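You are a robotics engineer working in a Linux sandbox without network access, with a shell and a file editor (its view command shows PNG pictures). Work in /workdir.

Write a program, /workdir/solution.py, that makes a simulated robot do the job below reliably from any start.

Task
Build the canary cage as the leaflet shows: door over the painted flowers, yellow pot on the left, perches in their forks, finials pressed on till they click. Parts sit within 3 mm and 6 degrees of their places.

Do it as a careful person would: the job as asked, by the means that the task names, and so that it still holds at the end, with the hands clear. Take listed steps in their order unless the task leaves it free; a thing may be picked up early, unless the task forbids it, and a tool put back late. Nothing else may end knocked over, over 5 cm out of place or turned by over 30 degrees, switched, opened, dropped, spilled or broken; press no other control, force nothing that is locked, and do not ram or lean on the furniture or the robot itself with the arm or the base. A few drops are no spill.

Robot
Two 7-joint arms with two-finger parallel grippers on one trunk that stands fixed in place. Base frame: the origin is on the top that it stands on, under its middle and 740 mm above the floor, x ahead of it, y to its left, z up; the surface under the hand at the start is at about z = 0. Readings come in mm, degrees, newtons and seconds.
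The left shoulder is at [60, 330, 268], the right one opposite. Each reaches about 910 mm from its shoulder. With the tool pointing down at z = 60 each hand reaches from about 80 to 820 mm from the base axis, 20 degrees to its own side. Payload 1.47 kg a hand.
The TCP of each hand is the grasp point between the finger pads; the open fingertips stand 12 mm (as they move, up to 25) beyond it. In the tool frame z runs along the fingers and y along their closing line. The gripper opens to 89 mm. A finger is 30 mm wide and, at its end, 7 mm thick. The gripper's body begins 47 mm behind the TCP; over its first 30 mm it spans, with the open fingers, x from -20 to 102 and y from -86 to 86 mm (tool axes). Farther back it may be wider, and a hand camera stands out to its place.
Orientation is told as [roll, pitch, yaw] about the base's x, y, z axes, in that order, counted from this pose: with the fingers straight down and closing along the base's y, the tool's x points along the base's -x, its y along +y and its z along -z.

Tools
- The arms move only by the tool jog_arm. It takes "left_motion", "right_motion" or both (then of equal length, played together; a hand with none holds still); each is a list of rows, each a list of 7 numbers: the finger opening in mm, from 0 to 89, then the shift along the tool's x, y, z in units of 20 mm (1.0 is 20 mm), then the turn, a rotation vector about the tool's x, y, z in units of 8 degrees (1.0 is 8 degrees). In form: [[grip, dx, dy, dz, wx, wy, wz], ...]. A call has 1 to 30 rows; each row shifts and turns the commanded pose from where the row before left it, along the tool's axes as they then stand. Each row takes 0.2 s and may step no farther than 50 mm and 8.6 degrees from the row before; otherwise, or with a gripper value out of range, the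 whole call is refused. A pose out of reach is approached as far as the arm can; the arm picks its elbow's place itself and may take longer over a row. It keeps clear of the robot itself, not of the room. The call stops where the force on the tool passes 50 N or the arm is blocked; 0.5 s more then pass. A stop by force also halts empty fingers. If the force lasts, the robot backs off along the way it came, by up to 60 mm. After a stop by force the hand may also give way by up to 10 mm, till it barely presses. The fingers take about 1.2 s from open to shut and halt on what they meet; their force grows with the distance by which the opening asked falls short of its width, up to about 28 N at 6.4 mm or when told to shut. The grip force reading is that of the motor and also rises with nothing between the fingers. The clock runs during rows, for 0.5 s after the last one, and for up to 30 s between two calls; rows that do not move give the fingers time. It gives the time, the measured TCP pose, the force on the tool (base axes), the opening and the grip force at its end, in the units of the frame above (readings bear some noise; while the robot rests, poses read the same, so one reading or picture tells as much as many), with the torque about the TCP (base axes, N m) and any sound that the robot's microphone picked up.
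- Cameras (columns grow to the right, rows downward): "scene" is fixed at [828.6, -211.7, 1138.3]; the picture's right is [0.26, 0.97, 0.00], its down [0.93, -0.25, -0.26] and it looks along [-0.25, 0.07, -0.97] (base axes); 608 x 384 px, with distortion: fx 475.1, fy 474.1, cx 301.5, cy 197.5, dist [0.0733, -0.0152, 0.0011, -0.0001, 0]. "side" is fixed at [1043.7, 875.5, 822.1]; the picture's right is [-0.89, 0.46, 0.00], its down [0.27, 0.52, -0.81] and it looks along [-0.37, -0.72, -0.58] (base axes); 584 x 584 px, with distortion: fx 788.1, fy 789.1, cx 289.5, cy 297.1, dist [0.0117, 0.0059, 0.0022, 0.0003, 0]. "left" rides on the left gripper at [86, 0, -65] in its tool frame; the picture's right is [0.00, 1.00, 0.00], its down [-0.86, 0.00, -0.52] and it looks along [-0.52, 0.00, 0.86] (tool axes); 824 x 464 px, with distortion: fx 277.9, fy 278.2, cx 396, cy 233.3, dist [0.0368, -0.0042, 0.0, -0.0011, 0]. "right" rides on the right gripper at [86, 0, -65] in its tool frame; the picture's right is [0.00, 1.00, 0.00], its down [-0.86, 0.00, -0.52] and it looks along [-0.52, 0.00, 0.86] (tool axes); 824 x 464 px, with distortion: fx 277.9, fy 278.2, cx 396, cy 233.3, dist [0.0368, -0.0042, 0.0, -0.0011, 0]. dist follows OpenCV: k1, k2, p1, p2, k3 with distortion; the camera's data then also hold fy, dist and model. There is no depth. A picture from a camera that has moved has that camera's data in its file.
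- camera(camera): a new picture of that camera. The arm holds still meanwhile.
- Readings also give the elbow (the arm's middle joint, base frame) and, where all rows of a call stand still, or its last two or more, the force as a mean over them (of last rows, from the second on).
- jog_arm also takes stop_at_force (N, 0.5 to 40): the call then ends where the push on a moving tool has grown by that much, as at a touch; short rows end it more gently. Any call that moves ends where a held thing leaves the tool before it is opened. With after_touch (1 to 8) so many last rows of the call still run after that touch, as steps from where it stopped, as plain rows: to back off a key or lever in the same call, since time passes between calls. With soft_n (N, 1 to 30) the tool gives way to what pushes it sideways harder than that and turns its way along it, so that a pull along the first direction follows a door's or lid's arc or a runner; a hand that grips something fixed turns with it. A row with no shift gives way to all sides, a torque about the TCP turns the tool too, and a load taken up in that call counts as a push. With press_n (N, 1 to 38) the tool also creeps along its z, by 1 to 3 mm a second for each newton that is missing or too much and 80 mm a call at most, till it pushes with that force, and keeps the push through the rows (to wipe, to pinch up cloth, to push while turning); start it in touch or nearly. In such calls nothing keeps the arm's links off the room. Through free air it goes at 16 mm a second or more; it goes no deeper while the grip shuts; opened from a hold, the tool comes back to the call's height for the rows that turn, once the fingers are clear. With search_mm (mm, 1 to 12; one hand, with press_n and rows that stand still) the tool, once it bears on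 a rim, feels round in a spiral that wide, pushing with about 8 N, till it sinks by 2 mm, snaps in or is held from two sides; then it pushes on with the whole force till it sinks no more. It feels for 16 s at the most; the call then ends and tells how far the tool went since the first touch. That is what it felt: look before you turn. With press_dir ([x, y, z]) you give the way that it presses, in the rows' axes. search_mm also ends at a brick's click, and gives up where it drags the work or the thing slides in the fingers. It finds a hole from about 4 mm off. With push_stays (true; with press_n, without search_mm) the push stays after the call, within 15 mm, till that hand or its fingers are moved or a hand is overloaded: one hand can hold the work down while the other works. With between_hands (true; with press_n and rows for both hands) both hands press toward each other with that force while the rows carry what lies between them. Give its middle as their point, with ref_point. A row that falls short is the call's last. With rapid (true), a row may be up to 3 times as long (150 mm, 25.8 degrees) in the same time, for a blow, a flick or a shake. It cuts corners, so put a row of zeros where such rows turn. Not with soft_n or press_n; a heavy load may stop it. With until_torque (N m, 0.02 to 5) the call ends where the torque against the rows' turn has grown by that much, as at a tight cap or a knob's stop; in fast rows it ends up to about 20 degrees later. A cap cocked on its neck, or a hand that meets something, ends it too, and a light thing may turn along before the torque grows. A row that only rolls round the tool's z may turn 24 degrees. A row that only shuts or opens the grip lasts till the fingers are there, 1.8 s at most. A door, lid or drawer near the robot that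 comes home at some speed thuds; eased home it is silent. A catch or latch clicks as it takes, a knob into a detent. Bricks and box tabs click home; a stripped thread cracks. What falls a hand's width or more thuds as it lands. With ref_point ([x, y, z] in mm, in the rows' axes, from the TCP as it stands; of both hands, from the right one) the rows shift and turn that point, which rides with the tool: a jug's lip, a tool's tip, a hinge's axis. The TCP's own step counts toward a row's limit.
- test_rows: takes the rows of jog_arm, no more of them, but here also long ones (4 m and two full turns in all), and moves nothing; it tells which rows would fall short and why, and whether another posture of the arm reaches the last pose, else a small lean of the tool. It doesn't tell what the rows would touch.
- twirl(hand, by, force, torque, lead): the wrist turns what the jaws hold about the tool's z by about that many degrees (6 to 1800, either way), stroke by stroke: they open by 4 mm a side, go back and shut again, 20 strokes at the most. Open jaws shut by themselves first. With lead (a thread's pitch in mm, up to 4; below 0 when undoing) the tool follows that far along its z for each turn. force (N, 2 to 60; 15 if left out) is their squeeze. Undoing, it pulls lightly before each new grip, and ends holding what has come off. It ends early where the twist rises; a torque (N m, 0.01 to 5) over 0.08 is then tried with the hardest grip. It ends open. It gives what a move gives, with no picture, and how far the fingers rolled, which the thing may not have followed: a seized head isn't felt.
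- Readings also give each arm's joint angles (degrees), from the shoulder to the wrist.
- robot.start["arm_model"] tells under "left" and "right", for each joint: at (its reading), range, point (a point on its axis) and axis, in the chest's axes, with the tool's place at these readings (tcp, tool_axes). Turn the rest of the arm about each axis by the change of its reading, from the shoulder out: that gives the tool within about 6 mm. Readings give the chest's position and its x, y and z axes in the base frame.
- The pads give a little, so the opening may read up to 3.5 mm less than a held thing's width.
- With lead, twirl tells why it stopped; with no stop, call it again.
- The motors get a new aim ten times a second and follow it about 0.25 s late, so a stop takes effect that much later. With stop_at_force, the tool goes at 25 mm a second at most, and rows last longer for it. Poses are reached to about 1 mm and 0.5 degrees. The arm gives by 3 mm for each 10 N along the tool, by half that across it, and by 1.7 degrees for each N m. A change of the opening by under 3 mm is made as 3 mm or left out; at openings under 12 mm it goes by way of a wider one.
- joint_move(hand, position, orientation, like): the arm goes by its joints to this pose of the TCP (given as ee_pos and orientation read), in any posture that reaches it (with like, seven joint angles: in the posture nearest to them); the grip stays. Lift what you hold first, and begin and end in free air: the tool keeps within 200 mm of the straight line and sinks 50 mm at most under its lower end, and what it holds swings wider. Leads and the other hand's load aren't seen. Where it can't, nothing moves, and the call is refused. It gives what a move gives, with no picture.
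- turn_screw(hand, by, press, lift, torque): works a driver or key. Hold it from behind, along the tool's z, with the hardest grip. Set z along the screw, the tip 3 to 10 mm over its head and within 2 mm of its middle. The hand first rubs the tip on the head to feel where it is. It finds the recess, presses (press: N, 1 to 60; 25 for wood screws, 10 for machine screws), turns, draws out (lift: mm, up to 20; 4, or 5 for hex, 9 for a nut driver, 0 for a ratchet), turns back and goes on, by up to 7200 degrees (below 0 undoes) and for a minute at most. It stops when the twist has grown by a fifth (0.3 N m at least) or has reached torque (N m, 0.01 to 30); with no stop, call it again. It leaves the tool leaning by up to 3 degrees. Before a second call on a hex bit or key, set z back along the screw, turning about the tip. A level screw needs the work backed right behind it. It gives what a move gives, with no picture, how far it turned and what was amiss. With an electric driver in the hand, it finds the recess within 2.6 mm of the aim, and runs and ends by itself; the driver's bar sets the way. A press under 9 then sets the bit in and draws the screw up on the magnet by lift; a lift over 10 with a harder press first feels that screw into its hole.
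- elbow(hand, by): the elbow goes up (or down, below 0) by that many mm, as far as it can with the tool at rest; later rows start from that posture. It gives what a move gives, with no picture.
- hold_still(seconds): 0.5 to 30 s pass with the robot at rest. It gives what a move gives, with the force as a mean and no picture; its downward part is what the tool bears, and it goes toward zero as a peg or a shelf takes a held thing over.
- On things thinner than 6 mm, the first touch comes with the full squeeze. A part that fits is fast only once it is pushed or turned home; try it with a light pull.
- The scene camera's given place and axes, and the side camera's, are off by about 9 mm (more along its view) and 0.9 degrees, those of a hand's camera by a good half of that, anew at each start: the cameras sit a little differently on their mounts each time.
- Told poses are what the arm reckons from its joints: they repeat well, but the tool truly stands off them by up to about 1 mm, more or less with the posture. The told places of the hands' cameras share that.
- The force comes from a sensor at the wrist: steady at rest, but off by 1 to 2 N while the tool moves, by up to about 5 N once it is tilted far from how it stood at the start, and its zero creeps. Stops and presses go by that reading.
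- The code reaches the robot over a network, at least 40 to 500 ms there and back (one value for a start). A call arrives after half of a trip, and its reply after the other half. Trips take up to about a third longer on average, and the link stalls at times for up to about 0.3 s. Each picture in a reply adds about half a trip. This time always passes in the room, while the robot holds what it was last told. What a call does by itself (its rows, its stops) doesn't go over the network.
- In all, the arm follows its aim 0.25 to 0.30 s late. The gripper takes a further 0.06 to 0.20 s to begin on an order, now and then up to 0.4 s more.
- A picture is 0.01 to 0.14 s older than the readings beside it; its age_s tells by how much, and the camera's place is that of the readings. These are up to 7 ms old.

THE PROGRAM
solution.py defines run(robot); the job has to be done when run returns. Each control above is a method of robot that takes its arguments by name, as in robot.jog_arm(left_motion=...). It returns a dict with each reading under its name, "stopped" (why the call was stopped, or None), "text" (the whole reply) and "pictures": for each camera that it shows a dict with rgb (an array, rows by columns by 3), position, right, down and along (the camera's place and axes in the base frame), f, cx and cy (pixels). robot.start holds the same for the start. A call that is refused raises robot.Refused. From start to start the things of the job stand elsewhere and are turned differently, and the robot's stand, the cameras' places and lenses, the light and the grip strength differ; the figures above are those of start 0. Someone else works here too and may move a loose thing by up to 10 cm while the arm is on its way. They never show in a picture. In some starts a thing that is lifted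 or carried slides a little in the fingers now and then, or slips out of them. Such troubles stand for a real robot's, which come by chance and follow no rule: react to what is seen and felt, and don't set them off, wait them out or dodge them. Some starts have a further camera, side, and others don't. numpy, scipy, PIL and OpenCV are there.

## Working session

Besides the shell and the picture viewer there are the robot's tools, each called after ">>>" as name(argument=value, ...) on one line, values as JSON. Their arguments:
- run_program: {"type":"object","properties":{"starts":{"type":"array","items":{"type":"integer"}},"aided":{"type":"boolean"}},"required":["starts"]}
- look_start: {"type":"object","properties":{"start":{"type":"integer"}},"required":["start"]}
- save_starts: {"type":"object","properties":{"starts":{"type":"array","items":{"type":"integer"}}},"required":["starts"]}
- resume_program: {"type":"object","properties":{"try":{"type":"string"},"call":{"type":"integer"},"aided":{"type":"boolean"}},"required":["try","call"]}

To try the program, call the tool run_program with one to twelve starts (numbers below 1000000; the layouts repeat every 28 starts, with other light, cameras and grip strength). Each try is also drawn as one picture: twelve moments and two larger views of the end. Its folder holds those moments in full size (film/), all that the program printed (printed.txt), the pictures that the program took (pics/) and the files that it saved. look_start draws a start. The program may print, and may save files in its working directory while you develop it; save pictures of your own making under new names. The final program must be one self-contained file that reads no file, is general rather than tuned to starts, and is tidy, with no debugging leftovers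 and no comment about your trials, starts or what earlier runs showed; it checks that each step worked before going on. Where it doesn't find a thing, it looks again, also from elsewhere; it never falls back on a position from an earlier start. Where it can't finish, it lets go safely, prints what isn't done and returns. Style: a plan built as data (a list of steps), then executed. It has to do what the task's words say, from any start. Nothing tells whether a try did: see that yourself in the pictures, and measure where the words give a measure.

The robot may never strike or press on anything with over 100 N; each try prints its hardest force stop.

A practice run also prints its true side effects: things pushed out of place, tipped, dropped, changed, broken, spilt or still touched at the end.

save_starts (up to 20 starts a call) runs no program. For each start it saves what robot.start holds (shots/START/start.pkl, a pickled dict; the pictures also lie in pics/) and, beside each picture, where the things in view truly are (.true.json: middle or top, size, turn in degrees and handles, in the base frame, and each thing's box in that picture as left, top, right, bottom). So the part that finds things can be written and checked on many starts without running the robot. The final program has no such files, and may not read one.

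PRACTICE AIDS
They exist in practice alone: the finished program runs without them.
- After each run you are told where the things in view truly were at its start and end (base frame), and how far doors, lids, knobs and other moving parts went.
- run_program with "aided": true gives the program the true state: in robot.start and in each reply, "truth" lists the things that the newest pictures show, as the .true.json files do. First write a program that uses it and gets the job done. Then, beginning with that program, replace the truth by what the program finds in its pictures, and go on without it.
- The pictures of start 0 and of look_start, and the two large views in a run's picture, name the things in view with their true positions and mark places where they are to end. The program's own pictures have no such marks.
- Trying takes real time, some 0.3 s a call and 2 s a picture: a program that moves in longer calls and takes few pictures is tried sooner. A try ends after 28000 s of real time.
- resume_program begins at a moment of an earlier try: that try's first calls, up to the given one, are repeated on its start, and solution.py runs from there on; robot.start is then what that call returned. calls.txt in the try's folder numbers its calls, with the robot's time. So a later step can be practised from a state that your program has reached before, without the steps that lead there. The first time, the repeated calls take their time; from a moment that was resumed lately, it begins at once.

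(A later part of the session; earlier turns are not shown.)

```bash
cd /workdir && cat src/b_vision.py
```

```text
# -------------------------------------------------------------------------------------- vision

# Ranges of ln(red / green), ln(blue / green) and ln(brightness / that of the table).
COLOURS = {
    'green': [((-1.2, -0.25), (-0.45, -0.02), (-2.0, 1.0))],
    'red': [((0.4, 1.3), (-0.6, 0.05), (-2.0, 1.0))],
    'mat': [((-0.6, -0.13), (0.07, 0.32), (-1.5, 1.0))],
    'blue': [((-1.4, -0.1), (0.31, 1.3), (-2.0, 1.2)), ((-0.3, -0.08), (0.16, 0.4), (0.35, 1.2))],
    'yellow': [((-0.05, 0.35), (-2.2, -0.6), (-2.0, 1.5)), ((-0.02, 0.12), (-0.7, -0.25), (0.2, 1.5))],
    'wood': [((0.08, 0.42), (-0.85, -0.25), (-2.0, 1.5))],
    'bark': [((0.2, 0.7), (-0.5, -0.05), (-1.6, 0.1)), ((0.08, 0.7), (-0.5, 0.0), (-1.6, -0.22))],
    'sand': [((-0.09, 0.09), (-0.26, -0.05), (0.1, 1.2))],
    'grey': [((-0.12, 0.12), (-0.2, 0.1), (-1.0, 1.2))],
    'white': [((-0.12, 0.12), (-0.14, 0.1), (0.25, 1.5)), ((-0.1, 0.04), (-0.08, 0.04), (-1.3, 0.3))],
    'black': [((-0.3, 0.3), (-0.3, 0.3), (-4.0, -0.4))],
    'table': [((-0.01, 0.2), (-0.34, -0.06), (-0.8, 0.5))],
    'paper': [((-0.14, 0.1), (-0.09, 0.12), (0.0, 1.5))],
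}
SOFTNESS = 0.06, 0.05, 0.15
TABLE_TONES = 0.06, -0.13
# A camera's correction holds its place, turn, focal length (%), centre (pixels) and colour cast.
GEOMETRY, CAST = slice(0, 9), slice(9, 11)
CAMERA_SPREAD = np.array([5, 5, 7, 0.6, 0.6, 0.6, 0.4, 0.8, 0.8])
POSTURE_SPREAD = np.array([0.6, 0.6, 0.6, 0.15, 0.15, 0.15])      # the tool off its told pose
PROFILE_STEP, EDGE_NOISE = 0.5, 0.7     # pixels
BLEED = 0.4                             # pixels by which a whole outline may look wider
DRIFT = 0.8                             # pixels by which a whole picture may disagree with others
KNOWN = 0.2                             # weight of a colour that known things account for
CERTAIN = 0.95                          # score of a fit that ends the search for a better one
TABLE = (50, -780), (950, 780)          # corners of the area in which things are looked for
random = np.random.default_rng(1)


class View:
    """A picture with its camera; for a hand's camera also with the tool's pose and its opening."""

    def __init__(self, picture, correction, tool=None, opening=89.0):
        self.picture, self.tool, self.opening = picture, tool, opening
        self.cover = [] if tool is None else [solid.moved(tool) for solid in finger_solids(opening)]
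        axes = np.array([picture[name] for name in ('right', 'down', 'along')]).T
        self.told = shift(*picture['position'])
        self.told[:3, :3] = Rotation.from_matrix(axes).as_matrix()
        self.correct(correction[GEOMETRY])
        self.light = cv2.GaussianBlur((picture['rgb'] / np.float32(255)) ** 2, (0, 0), 0.7)
        self.corner = np.array(self.light.shape[1::-1]) - 1
        red, green, blue = np.moveaxis(np.log(np.sqrt(self.light) + 0.016), -1, 0)
        red, blue = red - correction[CAST][0], blue - correction[CAST][1]
        dull = (np.abs(red - green - 0.07) < 0.09) & (np.abs(blue - green + 0.18) < 0.11)
        table = np.percentile(green[dull & (green > -1.7)], 45) if dull.mean() > 0.03 else -0.9
        self.tones = red - green, blue - green, green - table
        self.maps, self.fresh = {}, 1.0

    def correct(self, correction):
        self.correction, self.pose = correction, self.told @ nudge(correction)
        self.eye = self.pose[:3, 3]
        self.focal = np.array([self.picture['f'], self.picture['fy']]) * (1 + correction[6] / 100)
        self.centre = np.array([self.picture['cx'], self.picture['cy']]) - 0.4 + correction[7:]

    def project(self, points):
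        local = (points - self.eye) @ self.pose[:3, :3]
        ahead = local[..., Z] > 0.3 * norm(local)
        x, y = np.moveaxis(local[..., :2] / np.maximum(local[..., 2:], 1e-3), -1, 0)
        x, y = np.where(ahead, x, 3.0), np.where(ahead, y, 0.0)
        k1, k2, p1, p2, k3 = self.picture['dist']
        r = np.minimum(x * x + y * y, 4.0)
        bulge = 1 + r * (k1 + r * (k2 + r * k3))
        return self.centre + self.focal * np.stack([
            x * bulge + 2 * p1 * x * y + p2 * (r + 2 * x * x),
            y * bulge + 2 * p2 * x * y + p1 * (r + 2 * y * y)], -1)

    def inside(self, pixels, border=4):
        return np.all((pixels > border) & (pixels < self.corner - border), -1)

    def sees(self, points, solids):
        seen = self.inside(self.project(points))
        seen[seen] = ~hidden_by(self.cover + list(solids), points[seen], self.eye)
        return seen

    def without(self, solids):
        """The same view, in which colours count for little where these solids account for them."""
        other = copy.copy(self)
        other.maps, other.fresh = {}, np.ones(self.light.shape[:2], np.float32)
        for solid in solids:
            pixels = self.project(solid.skin())
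            pixels = pixels[self.inside(pixels, -60)]
            if len(pixels) > 2:
                cv2.fillConvexPoly(other.fresh, cv2.convexHull(np.rint(pixels).astype(np.int32)), KNOWN)
        other.fresh = cv2.erode(other.fresh, np.ones((3, 3)))
        return other

    def pick(self, image, pixels):
        """The values of the pixels nearest to these places."""
        column, row = np.moveaxis(np.clip(np.rint(pixels), 0, self.corner).astype(int), -1, 0)
        return image[row, column]

    def colour(self, *names):
        """How well each pixel shows one of the colours, from 0 to 1."""
        for name in set(names) - set(self.maps):
            within = [[np.minimum(tone - low, high - tone) / soft
                       for tone, (low, high), soft in zip(self.tones, ranges, SOFTNESS)]
                      for ranges in COLOURS[name]]
            self.maps[name] = np.clip(np.min(within, 1).max(0) + 0.5, 0, 1) * self.fresh
        return reduce(np.maximum, [self.maps[name] for name in names])


def anneal(score, starts, spread, count=600):
    """A random search from several starts, in ever smaller steps; gives the best row."""
    for scale in (1, 0.6, 0.35, 0.2, 0.1, 0.05):
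        parents = starts[random.integers(len(starts), size=count)]
        trials = np.vstack([starts, parents + scale * spread * random.normal(size=parents.shape)])
        starts = trials[np.argsort(-score(trials, scale))[:max(3, int(24 * scale))]]
    return starts[0]


def likeness(views, model, poses):
    """How well the colours in the pictures agree with the model at each pose; 1 at best."""
    total = 0.0
    for view in views:
        for colour, weight, points in model.marks:
            pixels = view.project(apply(poses, points))
            inside = view.inside(pixels, 0)
            share = np.sum(view.pick(view.colour(colour), pixels) * inside, -1)
            total = total + weight * share / np.maximum(inside.sum(-1), 0.7 * len(points))
    return total / len(views)


def detect(views, model, solids, near=None, radius=None, count=1, grounds=()):
    """Rough poses in which the pictures may show the model lying, each with its likeness."""
    colour, _, points = model.marks[0]
    step = np.clip(model.size / 12, 3, 16)
    low, high = TABLE if near is None else (near[:2] - radius, near[:2] + radius)
    places = grid(*[np.arange(a, b, step) for a, b in zip(low, high)], [0])
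    found = []
    for rest, ground in itertools.product(model.rests, (*model.grounds, *grounds)):
        pivot = apply(rest, points).mean(0)
        spots = places + (0, 0, ground + pivot[Z])
        for view in views:
            scale = view.focal[0] / norm(spots.mean(0) - view.eye) if len(spots) else 0
            blur = np.ones((1 + 2 * int(model.size * scale / 8),) * 2, np.uint8)
            spots = spots[view.pick(cv2.dilate(view.colour(colour), blur), view.project(spots)) > 0.6]
            spots = spots[view.sees(spots, solids)]
        turning = abs(rest[Z, Z]) < 0.99 or not model.round
        yaws = np.arange(0, 360, 30 if model.size < 60 else 8) if turning else [0]
        lying = shift(*-pivot) @ rest

        def score(rows, _=None):
            return likeness(views, model, flat(*rows.T) @ lying)

        rows = np.c_[np.repeat(spots, len(yaws), 0), np.tile(yaws, len(spots))]
        scores = np.concatenate([score(part) for part in np.array_split(rows, 1 + len(rows) // 5000)])
        for _ in range(count):
            if len(rows):
                best = anneal(score, rows[[scores.argmax()]], np.array([step, step, 0, 6 * turning]), 120)
                found.append((score(best[None])[0], flat(*best) @ lying))
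                apart = norm(rows[:, :2] - best[:2]) > model.size / 2
                rows, scores = rows[apart], scores[apart]
    return sorted(found, key=lambda item: -item[0])


def detect_anyhow(views, model, solids, near, radius):
    """Rough poses in which pictures from several sides may show the model, however it has fallen.

    Space is cut into cells, each of which counts as far as the pictures all show the model's
    colour there.  Poses are drawn at random and then jolted toward the cells that count.
    """
    colour, _, points = model.marks[0]
    groups = [(weight, group) for name, weight, group in model.marks if name == colour]
    weights = np.concatenate([np.full(len(group), weight / len(group)) for weight, group in groups])
    marked = np.vstack([group for _, group in groups])
    step, reach = np.clip(max(model.size, radius) / 40, 2, 4), radius + model.size / 2
    low = np.r_[near[:2] - reach, -step]
    high = np.r_[near[:2] + reach, min(near[Z] + reach, POST_TOP + BASE_TOP)]
    cells = np.stack(np.meshgrid(*[np.arange(a, b, step) for a, b in zip(low, high)], indexing='ij'), -1)
    agreed, total, seen = np.ones(cells.shape[:3]), 0, 0
    for view in views:
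        pixels = view.project(cells)
        inside = view.inside(pixels, 0) & (view.pick(view.without(view.cover).fresh, pixels) == 1)
        shown = view.pick(view.colour(colour), pixels)
        agreed *= np.where(inside, np.minimum(0.2 + shown / KNOWN, 1), 1)
        total, seen = total + shown * inside, seen + inside
    worth = agreed * total / np.maximum(seen, 0.7 * len(views)) * (cells[..., Z] > 0) * (seen > 1)
    worth[worth > 0.02] *= distance_to(solids, cells[worth > 0.02]) > 0
    chances = np.maximum(worth - 1.5 * KNOWN, 0).ravel() ** 2
    if not chances.any():
        return []
    worth = np.pad(worth, 1)

    def score(poses, volume):
        index = np.rint((apply(poses, marked) - low) / step).astype(int) + 1
        return volume[tuple(np.moveaxis(np.clip(index, 0, np.array(volume.shape) - 1), -1, 0))] @ weights

    def jolted(poses, scale):
        moves = shift(*(model.middle + scale * random.normal(size=(len(poses), 3))).T)
        turns = random.normal(size=(len(poses), 3)) * 2 * scale / model.size
        moves[:, :3, :3] = Rotation.from_rotvec(turns).as_matrix()
        return poses @ moves @ shift(*-model.middle)

    count = 300000
    yaw, slope, roll = random.uniform(-180, 180, (3, count))
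    spots = random.choice(cells.reshape(-1, 3), count, p=chances / chances.sum())
    poses = (shift(*spots.T) @ turn(Z, yaw) @ turn(X, slope)
             @ turn(Y, np.where(np.arange(count) % 2, roll, 0)) @ shift(*-random.choice(points, count).T))
    for scale, kept in zip(np.geomspace(model.size / 25, 1, 16), np.geomspace(4000, 200, 16).astype(int)):
        volume = gaussian_filter(worth, scale / step / 2)
        if len(poses) == count:
            scores = np.concatenate([score(part, volume) for part in np.array_split(poses, 15)])
        poses = np.tile(poses[np.argsort(-scores)[:kept]], (24000 // kept, 1, 1))
        poses[kept:] = jolted(poses[kept:], scale)
        scores = score(poses, volume).reshape(-1, kept)
        poses, scores = poses[scores.argmax(0) * kept + np.arange(kept)], scores.max(0)
    found = []
    for pose in poses[np.argsort(-scores)]:
        cloud = apply(pose, points)
        if all(norm(cloud[:, None] - apply(other, points)).min(1).max() > model.size / 15 for other in found):
            found.append(pose)
    return found[:10]


def outline(profile, eye):
    """Points that may lie on the outline of a turned surface, with their directions."""
    rows = [circle(r, z, count=int(4 + 2 * r)) for r, z in profile]
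    for (r0, z0), (r1, z1) in zip(profile, profile[1:]):
        side = (r0 + (r1 - r0) * (eye[Z] - z0) / (z1 - z0)) / norm(eye[:2])
        for sign in (-1, 1) if abs(side) < 1 else ():
            a = np.arctan2(eye[Y], eye[X]) + sign * np.arccos(side)
            rows.append(line((r0 * np.cos(a), r0 * np.sin(a), z0),
                             (r1 * np.cos(a), r1 * np.sin(a), z1), max(1.5, (z1 - z0) / 20)))
    return rows


class Edges:
    """Where a picture should show the edges of a model at a pose, and the edges it has there."""

    def __init__(self, view, model, pose, solids):
        eye, own = apply(inv(pose), view.eye[None])[0], model.opaque or model.solids
        rows = np.vstack(model.edges + outline(model.profile, eye))
        sharp = np.arange(len(rows)) < sum(map(len, model.edges))
        points, rays = rows[:, :3], unit(rows[:, :3] - eye)
        aside = np.cross(rays, rows[:, 3:])
        keep = (norm(aside) > 0.04) & ~hidden_by(own, points, eye)
        keep[keep] = view.sees(apply(pose, points[keep]), solids)
        points, rays, aside = points[keep], rays[keep], unit(aside[keep])
        filled = [hidden_by(own, eye + 9 * (points + 1.2 * sign * aside - eye), eye, 0) for sign in (1, -1)]
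        inward = filled[0] * 1 - filled[1]
        keep = np.flatnonzero(sharp[keep] | (inward != 0))
        cells = np.floor(view.project(apply(pose, points[keep])) / 1.5)
        keep = keep[np.unique(cells @ (1, 4096), return_index=True)[1]]
        self.view, self.model, self.pose, self.points = view, model, pose, points[keep]
        shaded = view.tool is not None and norm((view.tool - pose)[:3, 3]) < 40
        self.tint = min(model.tint, 0.2) if shaded else model.tint
        self.outer = inward[keep] != 0      # on the outline; `across` then points into the model
        self.pixels = view.project(apply(pose, self.points))
        along = unit(view.project(apply(pose, self.points + np.cross(aside, rays)[keep])) - self.pixels)
        self.along, self.across = along, along[:, ::-1] * (-1, 1) * np.where(inward[keep] < 0, -1, 1)[:, None]

    def offsets(self, pose):
        """How far across itself each edge is moved in the picture by another pose."""
        return np.sum((self.view.project(apply(pose, self.points)) - self.pixels) * self.across, -1)

    def scan(self, reach):
        """Looks across each edge for steps in the light that have the model's colour on a side."""
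        self.steps = PROFILE_STEP * np.arange(-int(reach / PROFILE_STEP), int(reach / PROFILE_STEP) + 1)
        self.strength = self.place = np.zeros((0, len(self.steps)))
        if not len(self.points):
            return self
        wide = np.r_[self.steps[0] + PROFILE_STEP * np.arange(-4, 0), self.steps,
                     self.steps[-1] + PROFILE_STEP * np.arange(1, 5)]
        places = self.pixels[:, None] + self.across[:, None] * wide[:, None]
        light = sum(cv2.remap(self.view.light, (places + k * self.along[:, None]).astype(np.float32),
                              None, cv2.INTER_LINEAR, borderMode=cv2.BORDER_REPLICATE)
                    for k in (-1, 0, 1))
        slope = norm(light[:, 2:] - light[:, :-2])
        before, at, after = slope[:, 2:-4], slope[:, 3:-3], slope[:, 4:-2]
        contrast = norm(light[:, 8:] - light[:, :-8]) / (norm(light[:, 8:] + light[:, :-8]) + 0.03)
        colour = self.view.pick(self.view.colour(*self.model.colours), places)
        within, beside = colour[:, 8:], colour[:, :-8]
        if self.model is FINIAL:        # in shade it is known only by being brighter than the ground
            brighter = light[:, 8:, 0] > light[:, :-8, 0]
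            within, beside = np.maximum(within, 0.6) * brighter, beside * 0.7
        fitting = np.where(self.outer[:, None], within * (1 - 0.6 * beside), np.maximum(within, beside))
        peak = (at > before) & (at >= after)
        self.strength = peak * np.clip(contrast / 0.1 - 0.3, 0, 1) * (1 - self.tint * (1 - fitting))
        self.place = self.steps + PROFILE_STEP / 2 * (before - after) / np.minimum(
            before - 2 * at + after, -1e-9)
        return self

    def nearness(self, blur):
        """For each place across each edge, how near and how clear a step is, from 0 to 1."""
        gaps = (self.steps[:, None] - self.steps) / blur
        return np.minimum(self.strength @ np.exp(-gaps ** 2 / 2), 1)

    def match(self, blur):
        """The offset of the step that each edge is taken to be, and a weight for it."""
        weights = self.strength * np.exp(-np.minimum(self.place / blur, 20) ** 2 / 2)
        rows, best = np.arange(len(weights)), weights.argmax(1)
        return np.clip(self.place[rows, best], -20, 20), weights[rows, best]


@dataclass
class Fit:
    pose: np.ndarray
    support: float      # share of the expected edges that the pictures show
    count: int          # of the expected edge points


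def fit(views, model, pose, solids, spread, frame=None, riders=()):
    """Moves a model to where its edges agree with the pictures.

    `spread` tells how far the pose may be off, in shifts and turns about the axes of `frame`.
    `riders` are further models that move with it, each with its pose on it.
    """
    if not views:
        return Fit(pose, 0.0, 0)
    if frame is None:
        frame = shift(*apply(pose, model.middle[None])[0])
    spread, six = np.array(spread, float), np.zeros(6)
    pieces, views = [(model, np.eye(4)), *riders], [copy.copy(view) for view in views]

    def posed(values):
        return frame @ nudge(values * spread) @ inv(frame) @ pose

    def sighted():
        now, edges = posed(six), []
        for piece, local in pieces:
            screens = solids + [solid.moved(now @ place) for other, place in pieces
                                if place is not local for solid in other.opaque or other.solids]
            edges += [Edges(view, piece, now @ local, screens) for view in views]
        moves = [posed(six + 0.01 * step) @ inv(now) for step in np.eye(6)]
        slopes = [np.concatenate([e.offsets(move @ e.pose) for e in edges]) for move in moves]
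        return edges, np.array(slopes).T * 100

    for width in (1.0, 0.3):
        edges, slopes = sighted()
        if len(slopes) < 6:
            return Fit(pose, 0.0, 0)
        sway = width * np.percentile(norm(slopes), 70)
        reach = np.clip(4 * sway, 4, 70)
        edges, rows, tables = [e.scan(reach) for e in edges], np.arange(len(slopes)), {}

        def score(trials, scale):
            blur = max(0.7, 0.3 * scale * sway)
            if blur not in tables:
                tables[blur] = np.vstack([e.nearness(blur) for e in edges])
            index = np.rint((trials @ slopes.T - edges[0].steps[0]) / PROFILE_STEP).astype(int)
            values = tables[blur][rows, np.clip(index, 0, len(edges[0].steps) - 1)]
            return values.mean(1) - 0.006 * np.sum((six + trials) ** 2, 1)

        six = six + anneal(score, np.zeros((1, 6)), width * np.ones(6), 2500)
    drift, drifted = DRIFT * (len(views) > 1), np.zeros(2 * len(views))
    for blur in (1.5, 1.2, 0.8, 0.6):
        edges, slopes = sighted()
        offsets, weights = np.hstack([e.scan(4).match(blur) for e in edges])
        drifts = np.vstack([np.kron([e.view is view for view in views], e.across) for e in edges])
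        slopes = np.c_[slopes, drift * drifts, BLEED * np.concatenate([e.outer for e in edges])]
        normal = slopes.T * weights / EDGE_NOISE ** 2
        step = np.linalg.solve(normal @ slopes + np.eye(len(normal)), normal @ offsets - np.r_[six, drifted, 0])
        six, drifted = six + step[:6], drifted + step[6:-1]
        for view, pixels in zip(views, drift * step[6:-1].reshape(-1, 2)):
            view.centre = view.centre + pixels
    return Fit(posed(six), weights.mean() if len(weights) else 0.0, len(weights))


def best_of(views, model, fits):
    """The fit that edges and colours together bear out best."""
    return max(fits, key=lambda found: found.support + likeness(views, model, found.pose) / 2)


def recognise(views, model, solids, near, radius, grounds=(), guesses=(), last=None):
    """The fits of a thing near a place, each with a score; the best comes first.

    `grounds` are heights of further tops that it may lie on, `guesses` poses that it may have,
    and `last` is the pose from which it fell.
    """
    def scored(pose, spread, handicap=0.0):
        found = fit(views, model, pose, solids, spread)
        evidence = found.support * found.count / (found.count + 12)
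        skin = apply(found.pose, model.skin)
        gaps = np.minimum(distance_to(solids, skin), skin[:, Z])
        afloat, sunk = gaps.min() - 2, np.mean(gaps < -3)
        handicap += np.clip(afloat / 40, 0, 0.2) + min(sunk, 0.3)
        if model.flips and not model.round and last is not None:
            spun = norm(as_six(inv(last) @ nearest_twin(model, found.pose, last))[3:])
            handicap += 0.2 * max(-found.pose[Z, Z], 0) + 0.05 * spun / 180
        return evidence + likeness(views, model, found.pose) / 2 - handicap, found

    def best(count):
        return sorted(results, key=lambda item: -item[0])[:count]

    count, sway = 1 if radius < model.size else 3, min(700 / model.size, 10)
    level, free = (4, 4, 0.5, 0.5, 0.5, 2.5 * sway), (4, 4, 4, sway, sway, sway)
    results = [scored(guess, (3, 3, 1, 1.5, 1.5, 2)) for guess in guesses]
    results += [scored(rough, level) for _, rough in detect(views, model, solids, near, radius, count, grounds)[:8 * count]]
    results += [scored(found.pose @ flip, level) for _, found in best(2 * count) for flip in model.flips]
    if len(views) > 1 and not any(score > CERTAIN for score, _ in results):
        roughs = [found.pose for _, found in best(3)] + detect_anyhow(views, model, solids, near, radius)
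        results += [scored(rough, free, 0.07) for rough in roughs]
        results += [scored(found.pose @ flip, free, 0.07) for _, found in best(3) for flip in model.flips]
    return best(6)


def calibrate(views, base):
    """Finds the correction of a hand's camera from its pictures of the base and the fingertips.

    Gives the correction, the pose at which this arm sees the base, and the misfit in pixels.
    """
    model, tool, sets = base.model, views[0].tool, []
    for view in views:
        pose = base.pose
        for _, rough in detect([view], model, [], base.middle, 45)[:1]:
            pose = nearest_twin(model, rough, pose)
        sets.append(Edges(view, model, fit([view], model, pose, [], (5, 5, 5, 1, 1, 2)).pose, []).scan(4))
    spread = np.r_[CAMERA_SPREAD, 30, 30, 5, np.tile(POSTURE_SPREAD, len(views))]

    def arrange(values):
        camera, (x, y, yaw), errors = np.split(values * spread, [9, 12])
        for view in views:
            view.correct(camera)
        return base.pose @ flat(x, y, 0, yaw), errors.reshape(-1, 6)

    def gaps(values):
        pose, errors = arrange(values)
        poses = [pose @ nudge(error) for error in errors] + [tool]
        return np.concatenate([(edges.offsets(pose) - offsets)[weights > 0.3]
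                               for edges, pose, (offsets, weights) in zip(sets, poses, matches)])

    def residuals(values, scale):
        gap = gaps(values)
        return np.r_[np.sign(gap) * scale * np.sqrt(np.log1p((gap / scale) ** 2)), values / 2]

    values = np.zeros(len(spread))
    for last in (False, True):
        matches = [edges.match(1.2) for edges in sets]
        for scale in (20, 2, 0.5):
            values = least_squares(residuals, values, args=(scale,)).x
        pose = arrange(values)[0]
        if not last:
            views[0].cover = []
            seen = fit(views[:1], FINGERS, tool, [], (2, 2, 2, 0, 0, 0), tool).pose
            sets.append(Edges(views[0], FINGERS, seen, []).scan(4))
    return views[0].correction, pose, np.median(np.abs(gaps(values)))


def colour_cast(views, near, solids):
    """How far the colour of the bare table near a place is off its true one."""
    points = near * (1, 1, 0) + grid(range(-300, 100, 15), range(-250, 250, 15), [0])
    points = points[distance_to(solids, points) > 25]
    tones = [view.pick(np.dstack(view.tones[:2]), view.project(points[view.sees(points, solids)]))
             for view in views]
    return np.clip(np.median(np.vstack([*tones, TABLE_TONES]), 0) - TABLE_TONES, -0.1, 0.1)


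def flower_contrast(view, pose, solids):
    """How much redder than the paint beside them the flowers' places look; None if hidden."""
    flowers = grid(np.add.outer((-28, 0, 28), (-5, 0, 5)).ravel(), [-90.6], (13, 18, 23))
    bare = grid((-90, -75, -60, 60, 75, 90), [-90.6], (13, 18, 23))
    reds = []
    for points in (apply(pose, flowers), apply(pose, bare)):
        seen = view.sees(points, solids)
        if seen.mean() < 0.45:
            return None
        reds.append(np.median(view.pick(view.light, view.project(points[seen]))[:, 0]))
    return np.log((reds[0] + 0.002) / (reds[1] + 0.002))


def nearest_twin(model, pose, like):
    """Of the poses in which the model looks as it does at `pose`, the one most like `like`."""
    twins = pose @ model.symmetry
    twin = twins[np.sum(twins[:, :3, :3] * like[:3, :3], (1, 2)).argmax()]
    return twin @ turn(Z, as_six(inv(twin) @ like)[5]) if model.round else twin
```

```bash
cd /workdir && cat src/c_arm.py
```

```text
# ---------------------------------------------------------------------------------------- arms

UPPER_ARM, FOREARM, HAND = (52.5, 0, 293), (-77.5, 0, 342.5), (-76, 0, 246.8)
JOINT_LOW = np.array([-150, -70, -1, 43, -150, 14, -166])
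JOINT_HIGH = np.array([150, 100, 1, 162, 150, 150, 166])
SAG = 30.0          # how far a carried part may slide down in the fingers unseen
HOP = np.array([40, 30, 30, 40, 60, 40, 100])      # longest step of each joint in one free move
# Spheres that cover the upper arm and the forearm, each in the frame of its link.
UPPER_SPHERES = np.array([(4, 0, 90, 64), (19, 0, 140, 66), (38, 0, 190, 62), (52, 0, 293, 72)])
FOREARM_SPHERES = np.array([(-40, 0, 70, 66), (-77, 0, 150, 55), (-77, 0, 250, 55), (-77, 0, 342, 68)])


class Kinematics:
    """One arm with its third joint at zero, which keeps the elbow up."""

    def __init__(self, shoulder):
        self.shoulder = np.array(shoulder, float)

    def links(self, q):
        """Poses of upper arm, forearm and tool."""
        upper = shift(*self.shoulder) @ turn(Z, q[..., 0]) @ turn(Y, q[..., 1]) @ turn(Z, q[..., 2])
        fore = upper @ shift(*UPPER_ARM) @ turn(Y, q[..., 3])
        wrist = fore @ shift(*FOREARM) @ turn(Z, q[..., 4]) @ turn(Y, q[..., 5])
        return upper, fore, wrist @ shift(*HAND) @ turn(Z, q[..., 6] + 180)

    def tool(self, q):
        return self.links(q)[2]

    def joints(self, tools, slack=0.0):
        """Joint angles for tool poses, and whether each is well within reach."""
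        one, two = norm(UPPER_ARM), norm(FOREARM)
        lean_one, lean_two = (np.arctan2(link[X], link[Z]) for link in (UPPER_ARM, FOREARM))
        axis = tools[..., :3, Z]
        flange = tools[..., :3, 3] - HAND[Z] * axis - self.shoulder
        forearm = unit(flange * (1, 1, 0))
        for _ in range(14):
            wrist = flange + HAND[X] * unit(forearm - axis * np.sum(forearm * axis, -1)[..., None])
            bend = np.arccos(np.clip((norm(wrist) ** 2 - one ** 2 - two ** 2) / (2 * one * two), -1, 1))
            swing = np.arctan2(wrist[..., Y], wrist[..., X])
            pitch = (np.arctan2(norm(wrist[..., :2]), wrist[..., Z]) - lean_one
                     - np.arctan2(two * np.sin(bend), one + two * np.cos(bend)))
            elbow = bend + lean_one - lean_two
            out = np.sin(pitch + elbow)
            forearm = 0.2 * forearm + 0.8 * np.stack(
                [out * np.cos(swing), out * np.sin(swing), np.cos(pitch + elbow)], -1)
        fore = turn(Z, np.degrees(swing)) @ turn(Y, np.degrees(pitch + elbow))
        m = np.swapaxes(fore, -1, -2) @ tools @ turn(Z, 180)
        q = np.degrees(np.stack([
            swing, pitch, 0 * swing, elbow, np.arctan2(m[..., 1, 2], m[..., 0, 2]),
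            np.arccos(np.clip(m[..., 2, 2], -1, 1)), np.arctan2(m[..., 2, 1], -m[..., 2, 0])], -1))
        reached = norm(self.tool(q)[..., :3, 3] - tools[..., :3, 3]) < 0.5
        return q, reached & np.all((q >= JOINT_LOW - slack) & (q <= JOINT_HIGH + slack), -1)

    def cover(self, q, hand_spheres):
        """Centres and radii of the spheres that cover the arm with its hand."""
        sets = UPPER_SPHERES, FOREARM_SPHERES, hand_spheres
        points = np.concatenate([apply(link, s[:, :3]) for link, s in zip(self.links(q), sets)], -2)
        return points, np.broadcast_to(np.concatenate([s[:, 3] for s in sets]), points.shape[:-1])

    def clearance(self, q, hand_spheres, solids):
        """Smallest gap between the solids and the arm with its hand, for each row of q."""
        points, radii = self.cover(q, hand_spheres)
        gaps = points[..., Z] - radii
        for solid in solids:
            reach = np.abs(solid.pose[:3, :3]) @ solid.half + 30
            near = np.all(np.abs(points - solid.pose[:3, 3]) < reach + radii[..., None], -1)
            gaps[near] = np.minimum(gaps[near], distance_to([solid], points[near]) - radii[near])
        return gaps.min(-1)

    @staticmethod
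    def strain(q):
        """A cost for postures that are stretched, twisted or near a singular wrist."""
        return ((np.maximum(66 - q[..., 3], 0) / 18) ** 2 + (np.maximum(35 - q[..., 5], 0) / 15) ** 2
                + (np.maximum(np.abs(q[..., 6]) - 130, 0) / 45) ** 2 + (q[..., 6] / 400) ** 2)

    def strain_at(self, tools):
        """The strain at each of some tool poses; it is infinite out of reach."""
        q, reached = self.joints(tools, slack=3)
        return np.where(reached, self.strain(q), np.inf)

    def climb(self, q, height):
        """Joint angles that lift the tool to a height, drawing it in where reach runs out."""
        tool, path = self.tool(q), [q]
        inward = unit((self.shoulder - tool[:3, 3]) * (1, 1, 0))
        while tool[Z, 3] < height - 1:
            draws = np.arange(0, 80, 6.0)[:, None] * inward + (0, 0, min(30, height - tool[Z, 3]))
            options = shift(*draws.T) @ tool
            angles, reached = self.joints(options)
            reached &= np.abs(angles - path[-1]).max(1) < 45
            if not reached.any():
                break
            tool = options[reached.argmax()]
            path.append(angles[reached.argmax()])
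        return path

    def fill(self, waypoints):
        """The way through some joint angles, in steps that fit into one row of motion."""
        path = [waypoints[0]]
        for a, b in zip(waypoints, waypoints[1:]):
            tools = self.tool(np.linspace(a, b, 13))
            travel = norm(np.diff(tools[:, :3, 3], axis=0)).max() * 12
            spin = max(norm(as_six(step)[3:]) for step in inv(tools[:-1]) @ tools[1:]) * 12
            count = int(np.ceil(max(travel / 32, spin / 7, np.abs(b - a).max() / 10)))
            path += list(np.linspace(a, b, count + 1)[1:])

    def route(self, start, goal, spheres, solids, sag=0.0, margin=14.0):
        """A clear way between two postures, as postures going up, across and down; or None."""
        def clear(waypoints, gap, hand=spheres):
            path = self.fill(waypoints)
            dense = np.vstack([path, (path[1:] + path[:-1]) / 2])
            return self.clearance(dense, hand, solids).min() >= gap

        sagging = np.vstack([spheres, spheres + (*(-sag * self.tool(start)[Z, :3]), 0)]) if sag else spheres
        tight = np.minimum(self.clearance(np.array([start, goal]), spheres, solids) - 2, margin)
        lowest = min(self.tool(start)[Z, 3], self.tool(goal)[Z, 3])
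        for height in np.arange(lowest, 520, 40):
            up, down = self.climb(start, height), self.climb(goal, height)[::-1]
            if not (clear(up, min(tight[0], 4)) and clear(down, min(tight[1], 4))):
                continue
            drawn_in = (up[-1] + down[0]) / 2
            drawn_in[[1, 3, 4, 5]] = -10, 85, 0, 105
            for across in ([up[-1], down[0]], [up[-1], drawn_in, down[0]]):
                if clear(across, margin, sagging):
                    return up, across, down
        return None


def between(start, goal, step, spin):
    """Poses along the straight way from start to goal, both included."""
    change = as_six(inv(start) @ goal)
    count = max(1, int(np.ceil(max(norm(change[:3]) / step, norm(change[3:]) / spin))))
    return np.array([start @ nudge(change * i / count) for i in range(count + 1)])


class Link:
    """Makes the calls to the robot and keeps its newest readings."""

    def __init__(self, robot):
        self.robot, self.reading = robot, robot.start
        self.clicked = False        # whether something was heard to click home

    def call(self, control, **arguments):
        try:
            self.reading = getattr(self.robot, control)(**arguments)
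        except self.robot.Refused as refusal:
            raise NoWay(f'the robot refused {control}: {refusal}') from None
        self.clicked |= bool(re.search('heard:.*(snap|click)', self.reading['text']))
        return self.reading

    def picture(self, camera):
        return self.robot.camera(camera=camera)['pictures'][camera]


class Arm(Kinematics):
    """One arm of the robot, with its gripper and its camera."""

    def __init__(self, link, side):
        start = link.robot.start
        super().__init__(np.add(start['arm_model'][side]['point'][0], start['chest position']))
        self.link, self.side = link, side
        self.aim, self.opening = self.pose, 89.0        # as last asked for
        self.correction = np.zeros(CAST.stop)       # of its camera
        self.load, self.held = None, 0.0    # the part in its fingers, and their opening on it
        self.gripped = None                 # the pose in which the fingers took it
        sign = np.sign(self.shoulder[Y])
        self.mirror = np.array([-sign, 1, -sign, 1, -sign, 1, -sign])
        self.parking = from_above(320, 460 * sign, 430, 30 * sign)

    def read(self, name):
        return np.array(self.link.reading[f'{self.side}_{name}'], float)

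    @property
    def pose(self):
        pose = shift(*self.read('ee_pos'))
        pose[:3, :3] = Rotation.from_euler('xyz', self.read('orientation'), degrees=True).as_matrix()
        return pose @ DOWN

    @property
    def pads(self):
        """The frame in which a held part may slide: between the pads, with its z as steep as can be."""
        pose = self.pose @ shift(z=16)
        return pose @ turn(Y, np.degrees(np.arctan2(-pose[Z, X], -pose[Z, Z])))

    @property
    def posture(self):
        return self.joints(self.pose)[0]

    @property
    def width(self):
        return float(self.read('grip_width'))

    @property
    def holding(self):
        return self.width > (2 * self.opening + self.held) / 3

    @property
    def spheres(self):
        if self.load is None:
            return gripper_spheres(self.width)
        return loaded_spheres(self.load.model, self.load.local, self.width)

    def solids(self):
        """The arm as an obstacle for the other one."""
        return [Solid(shift(*centre), np.full(3, 0.9 * radius), True)
                for centre, radius in zip(*self.cover(self.posture, gripper_spheres(self.width)))]

    def look(self):
        self.link.call('hold_still', seconds=0.5)
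        return View(self.link.picture(self.side), self.correction, self.pose, self.width)

    def move(self, control, aim, **arguments):
        """Makes a call that moves the arm to a pose; tells whether it was stopped on the way."""
        stopped = self.link.call(control, **arguments)['stopped']
        astray = norm((self.pose - aim)[:3, 3]) > 6
        self.aim = self.pose if stopped or astray or 'press_n' in arguments else aim
        if self.load is not None and not self.holding:
            raise Slipped(f'it slipped out of the {self.side} hand')
        if stopped and not {'stop_at_force', 'press_n'} & set(arguments):
            raise Trouble(f'the {self.side} arm was stopped: {stopped}')
        return bool(stopped)

    def follow(self, poses, **options):
        """Moves through poses, one row of motion for each; tells whether a touch ended that."""
        for first in range(0, len(poses), 30):
            way = np.array([self.aim, *poses[first:first + 30]])
            rows = [[self.opening, *(as_six(step) / (20, 20, 20, 8, 8, 8)).tolist()]
                    for step in inv(way[:-1]) @ way[1:]]
            if self.move('jog_arm', way[-1], **{f'{self.side}_motion': rows}, **options):
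                return True
        return False

    def glide(self, goal, step=25.0, guard=None):
        """Goes straight to a pose.  With a guard (N), a touch ends the move and True is returned."""
        poses = between(self.aim, goal, step, 5.0)[1:]
        if not self.joints(poses, slack=7)[1].all():
            raise NoWay(f'the {self.side} arm does not reach that far')
        return self.follow(poses, **({'stop_at_force': guard} if guard else {}))

    def carry(self, pose, step=25.0, guard=None):
        """Like glide, but to a pose of the part in the fingers."""
        return self.glide(pose @ inv(self.load.local), step, guard)

    def rise(self, height):
        self.follow(self.tool(self.fill(self.climb(self.posture, height))[1:]))

    def above(self, tool, rise):
        """The pose over another from which the hand comes down to that."""
        posture, reached = self.joints(tool, slack=3)
        return self.tool(self.climb(posture, tool[Z, 3] + rise)[-1]) if reached else tool

    def grip(self, opening):
        opening = float(np.clip(opening, 0, 89))
        if opening != self.opening:
            self.opening = opening
            self.follow([self.aim] * 3)

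    def swing(self, posture):
        """Goes to a posture by the joints, through free air."""
        pose = self.tool(posture)
        angles = Rotation.from_matrix((pose @ DOWN)[:3, :3]).as_euler('xyz', degrees=True)
        self.move('joint_move', pose, hand=self.side, position=pose[:3, 3].tolist(),
                  orientation=angles.tolist(), like=(posture * self.mirror).tolist())

    def travel(self, goal, solids):
        """Goes to a pose by a clear way."""
        posture, reached = self.joints(goal, slack=3)
        ways = (self.route(self.posture, posture, self.spheres, solids, sag)
                for sag in ((0,) if self.load is None else (SAG, 0)))
        way = reached and next(filter(None, ways), None)
        if not way:
            raise NoWay(f'the {self.side} arm has no clear way')
        up, across, down = way
        self.follow(self.tool(self.fill(up)[1:]))
        for a, b in zip(across, across[1:]):
            hops = int(np.ceil(np.max(np.abs(b - a) / HOP)))
            for hop in np.linspace(a, b, hops + 1)[1:]:
                self.swing(hop)
        self.follow(self.tool(self.fill(down)[1:]))
```

```bash
cd /workdir && sed -n 275,303p src/e_look.py; sed -n 1,14p src/d_plan.py; cat dev/ed.py; awk 'length>110 {print FILENAME": "FNR": "length}' src/*.py; grep -n " $" src/*.py
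```

```text
                             for pose in part.pose @ turn(X, np.array([0, -3.5, 3.5]))),
                            key=lambda found: found.support)
                part.pose = found.pose if found.support > SEEN - 0.05 and found.count > 60 else part.pose

    def haunts(self, part):
        """Places at which to look for a lost part, each with a radius; the likeliest come first."""
        if part.known:
            yield part.middle, max(15, part.model.size / 4)
        if part.trace is not None:
            yield np.r_[apply(part.trace, part.model.middle[None])[0, :2], BASE_TOP], 140
        tried = []
        for score, pose in detect(self.masked(part, [self.scene()]), part.model, self.screens(), count=3):
            place = apply(pose, part.model.middle[None])[0]
            if score > 0.25 and len(tried) < 3 and all(norm(place - other) > 30 for other in tried):
                tried.append(place)
                yield place, 45
        along = self.mat.middle - self.board.middle
        for share, out in grid((0, 1, 0.5, -0.2, 1.2), (110, -60, -230)):
            yield self.board.middle + share * along + out * unit(np.cross((0, 0, 1), along)), 200

    def locate(self, part, guesses=()):
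        """Finds a part: where it last was, then round there, then anywhere on the table."""
        for place, radius in self.haunts(part):
            if self.inspect(part, place, radius, [*guesses, part.pose] if part.known else guesses):
                close = norm(part.middle - place) < 15 and radius <= max(15, part.model.size / 4)
                if close or self.inspect(part, part.middle, 15, [part.pose]):
                    return
            part.lose()
        raise Lost(f'the {part.name} is not to be found')


# ------------------------------------------------------------------------------------ planning

BACK_OFF = 55.0         # how far the open hand stands off a grasp before and after it
LEG_COST = 3.0
ROLL_OPENING = 6.0      # fingertips this far apart keep a round part from getting away under them
MEETING_PLACE = 420, 0, 400     # where one hand passes a part to the other
# Bare places on and beside the kit board, in its frame.
REST_SPOTS = ((-132, -118, MAT_TOP), (135, 20, MAT_TOP), (135, -110, MAT_TOP), (130, 110, MAT_TOP),
              (-255, -150, 0), (-255, -50, 0))


@dataclass
A,B,C,D,E_,F=['/workdir/src/%s.py'%n for n in('a_models','b_vision','c_arm','d_plan','e_look','f_work')]
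def sub(f,a,b):
    s=open(f).read();assert s.count(a)==1,(f,a,s.count(a));open(f,'w').write(s.replace(a,b))
def between(f,a,b,new):
    s=open(f).read();assert s.count(a)==1,(f,a,s.count(a));i=s.index(a);j=len(s) if b is None else s.index(b,i);open(f,'w').write(s[:i]+new+s[j:])
src/a_models.py: 386: 117
src/a_models.py: 388: 123
src/a_models.py: 413: 111
src/a_models.py: 442: 115
src/a_models.py: 498: 114
src/b_vision.py: 358: 112
src/b_vision.py: 394: 124
src/d_plan.py: 98: 113
src/d_plan.py: 107: 118
src/d_plan.py: 190: 118
src/d_plan.py: 258: 113
src/e_look.py: 131: 115
src/f_work.py: 30: 114
src/f_work.py: 124: 116
src/f_work.py: 372: 112
src/f_work.py: 381: 114
src/f_work.py: 421: 114
src/e_look.py:239:        solids = [solid for other in self.alike(part) 
```

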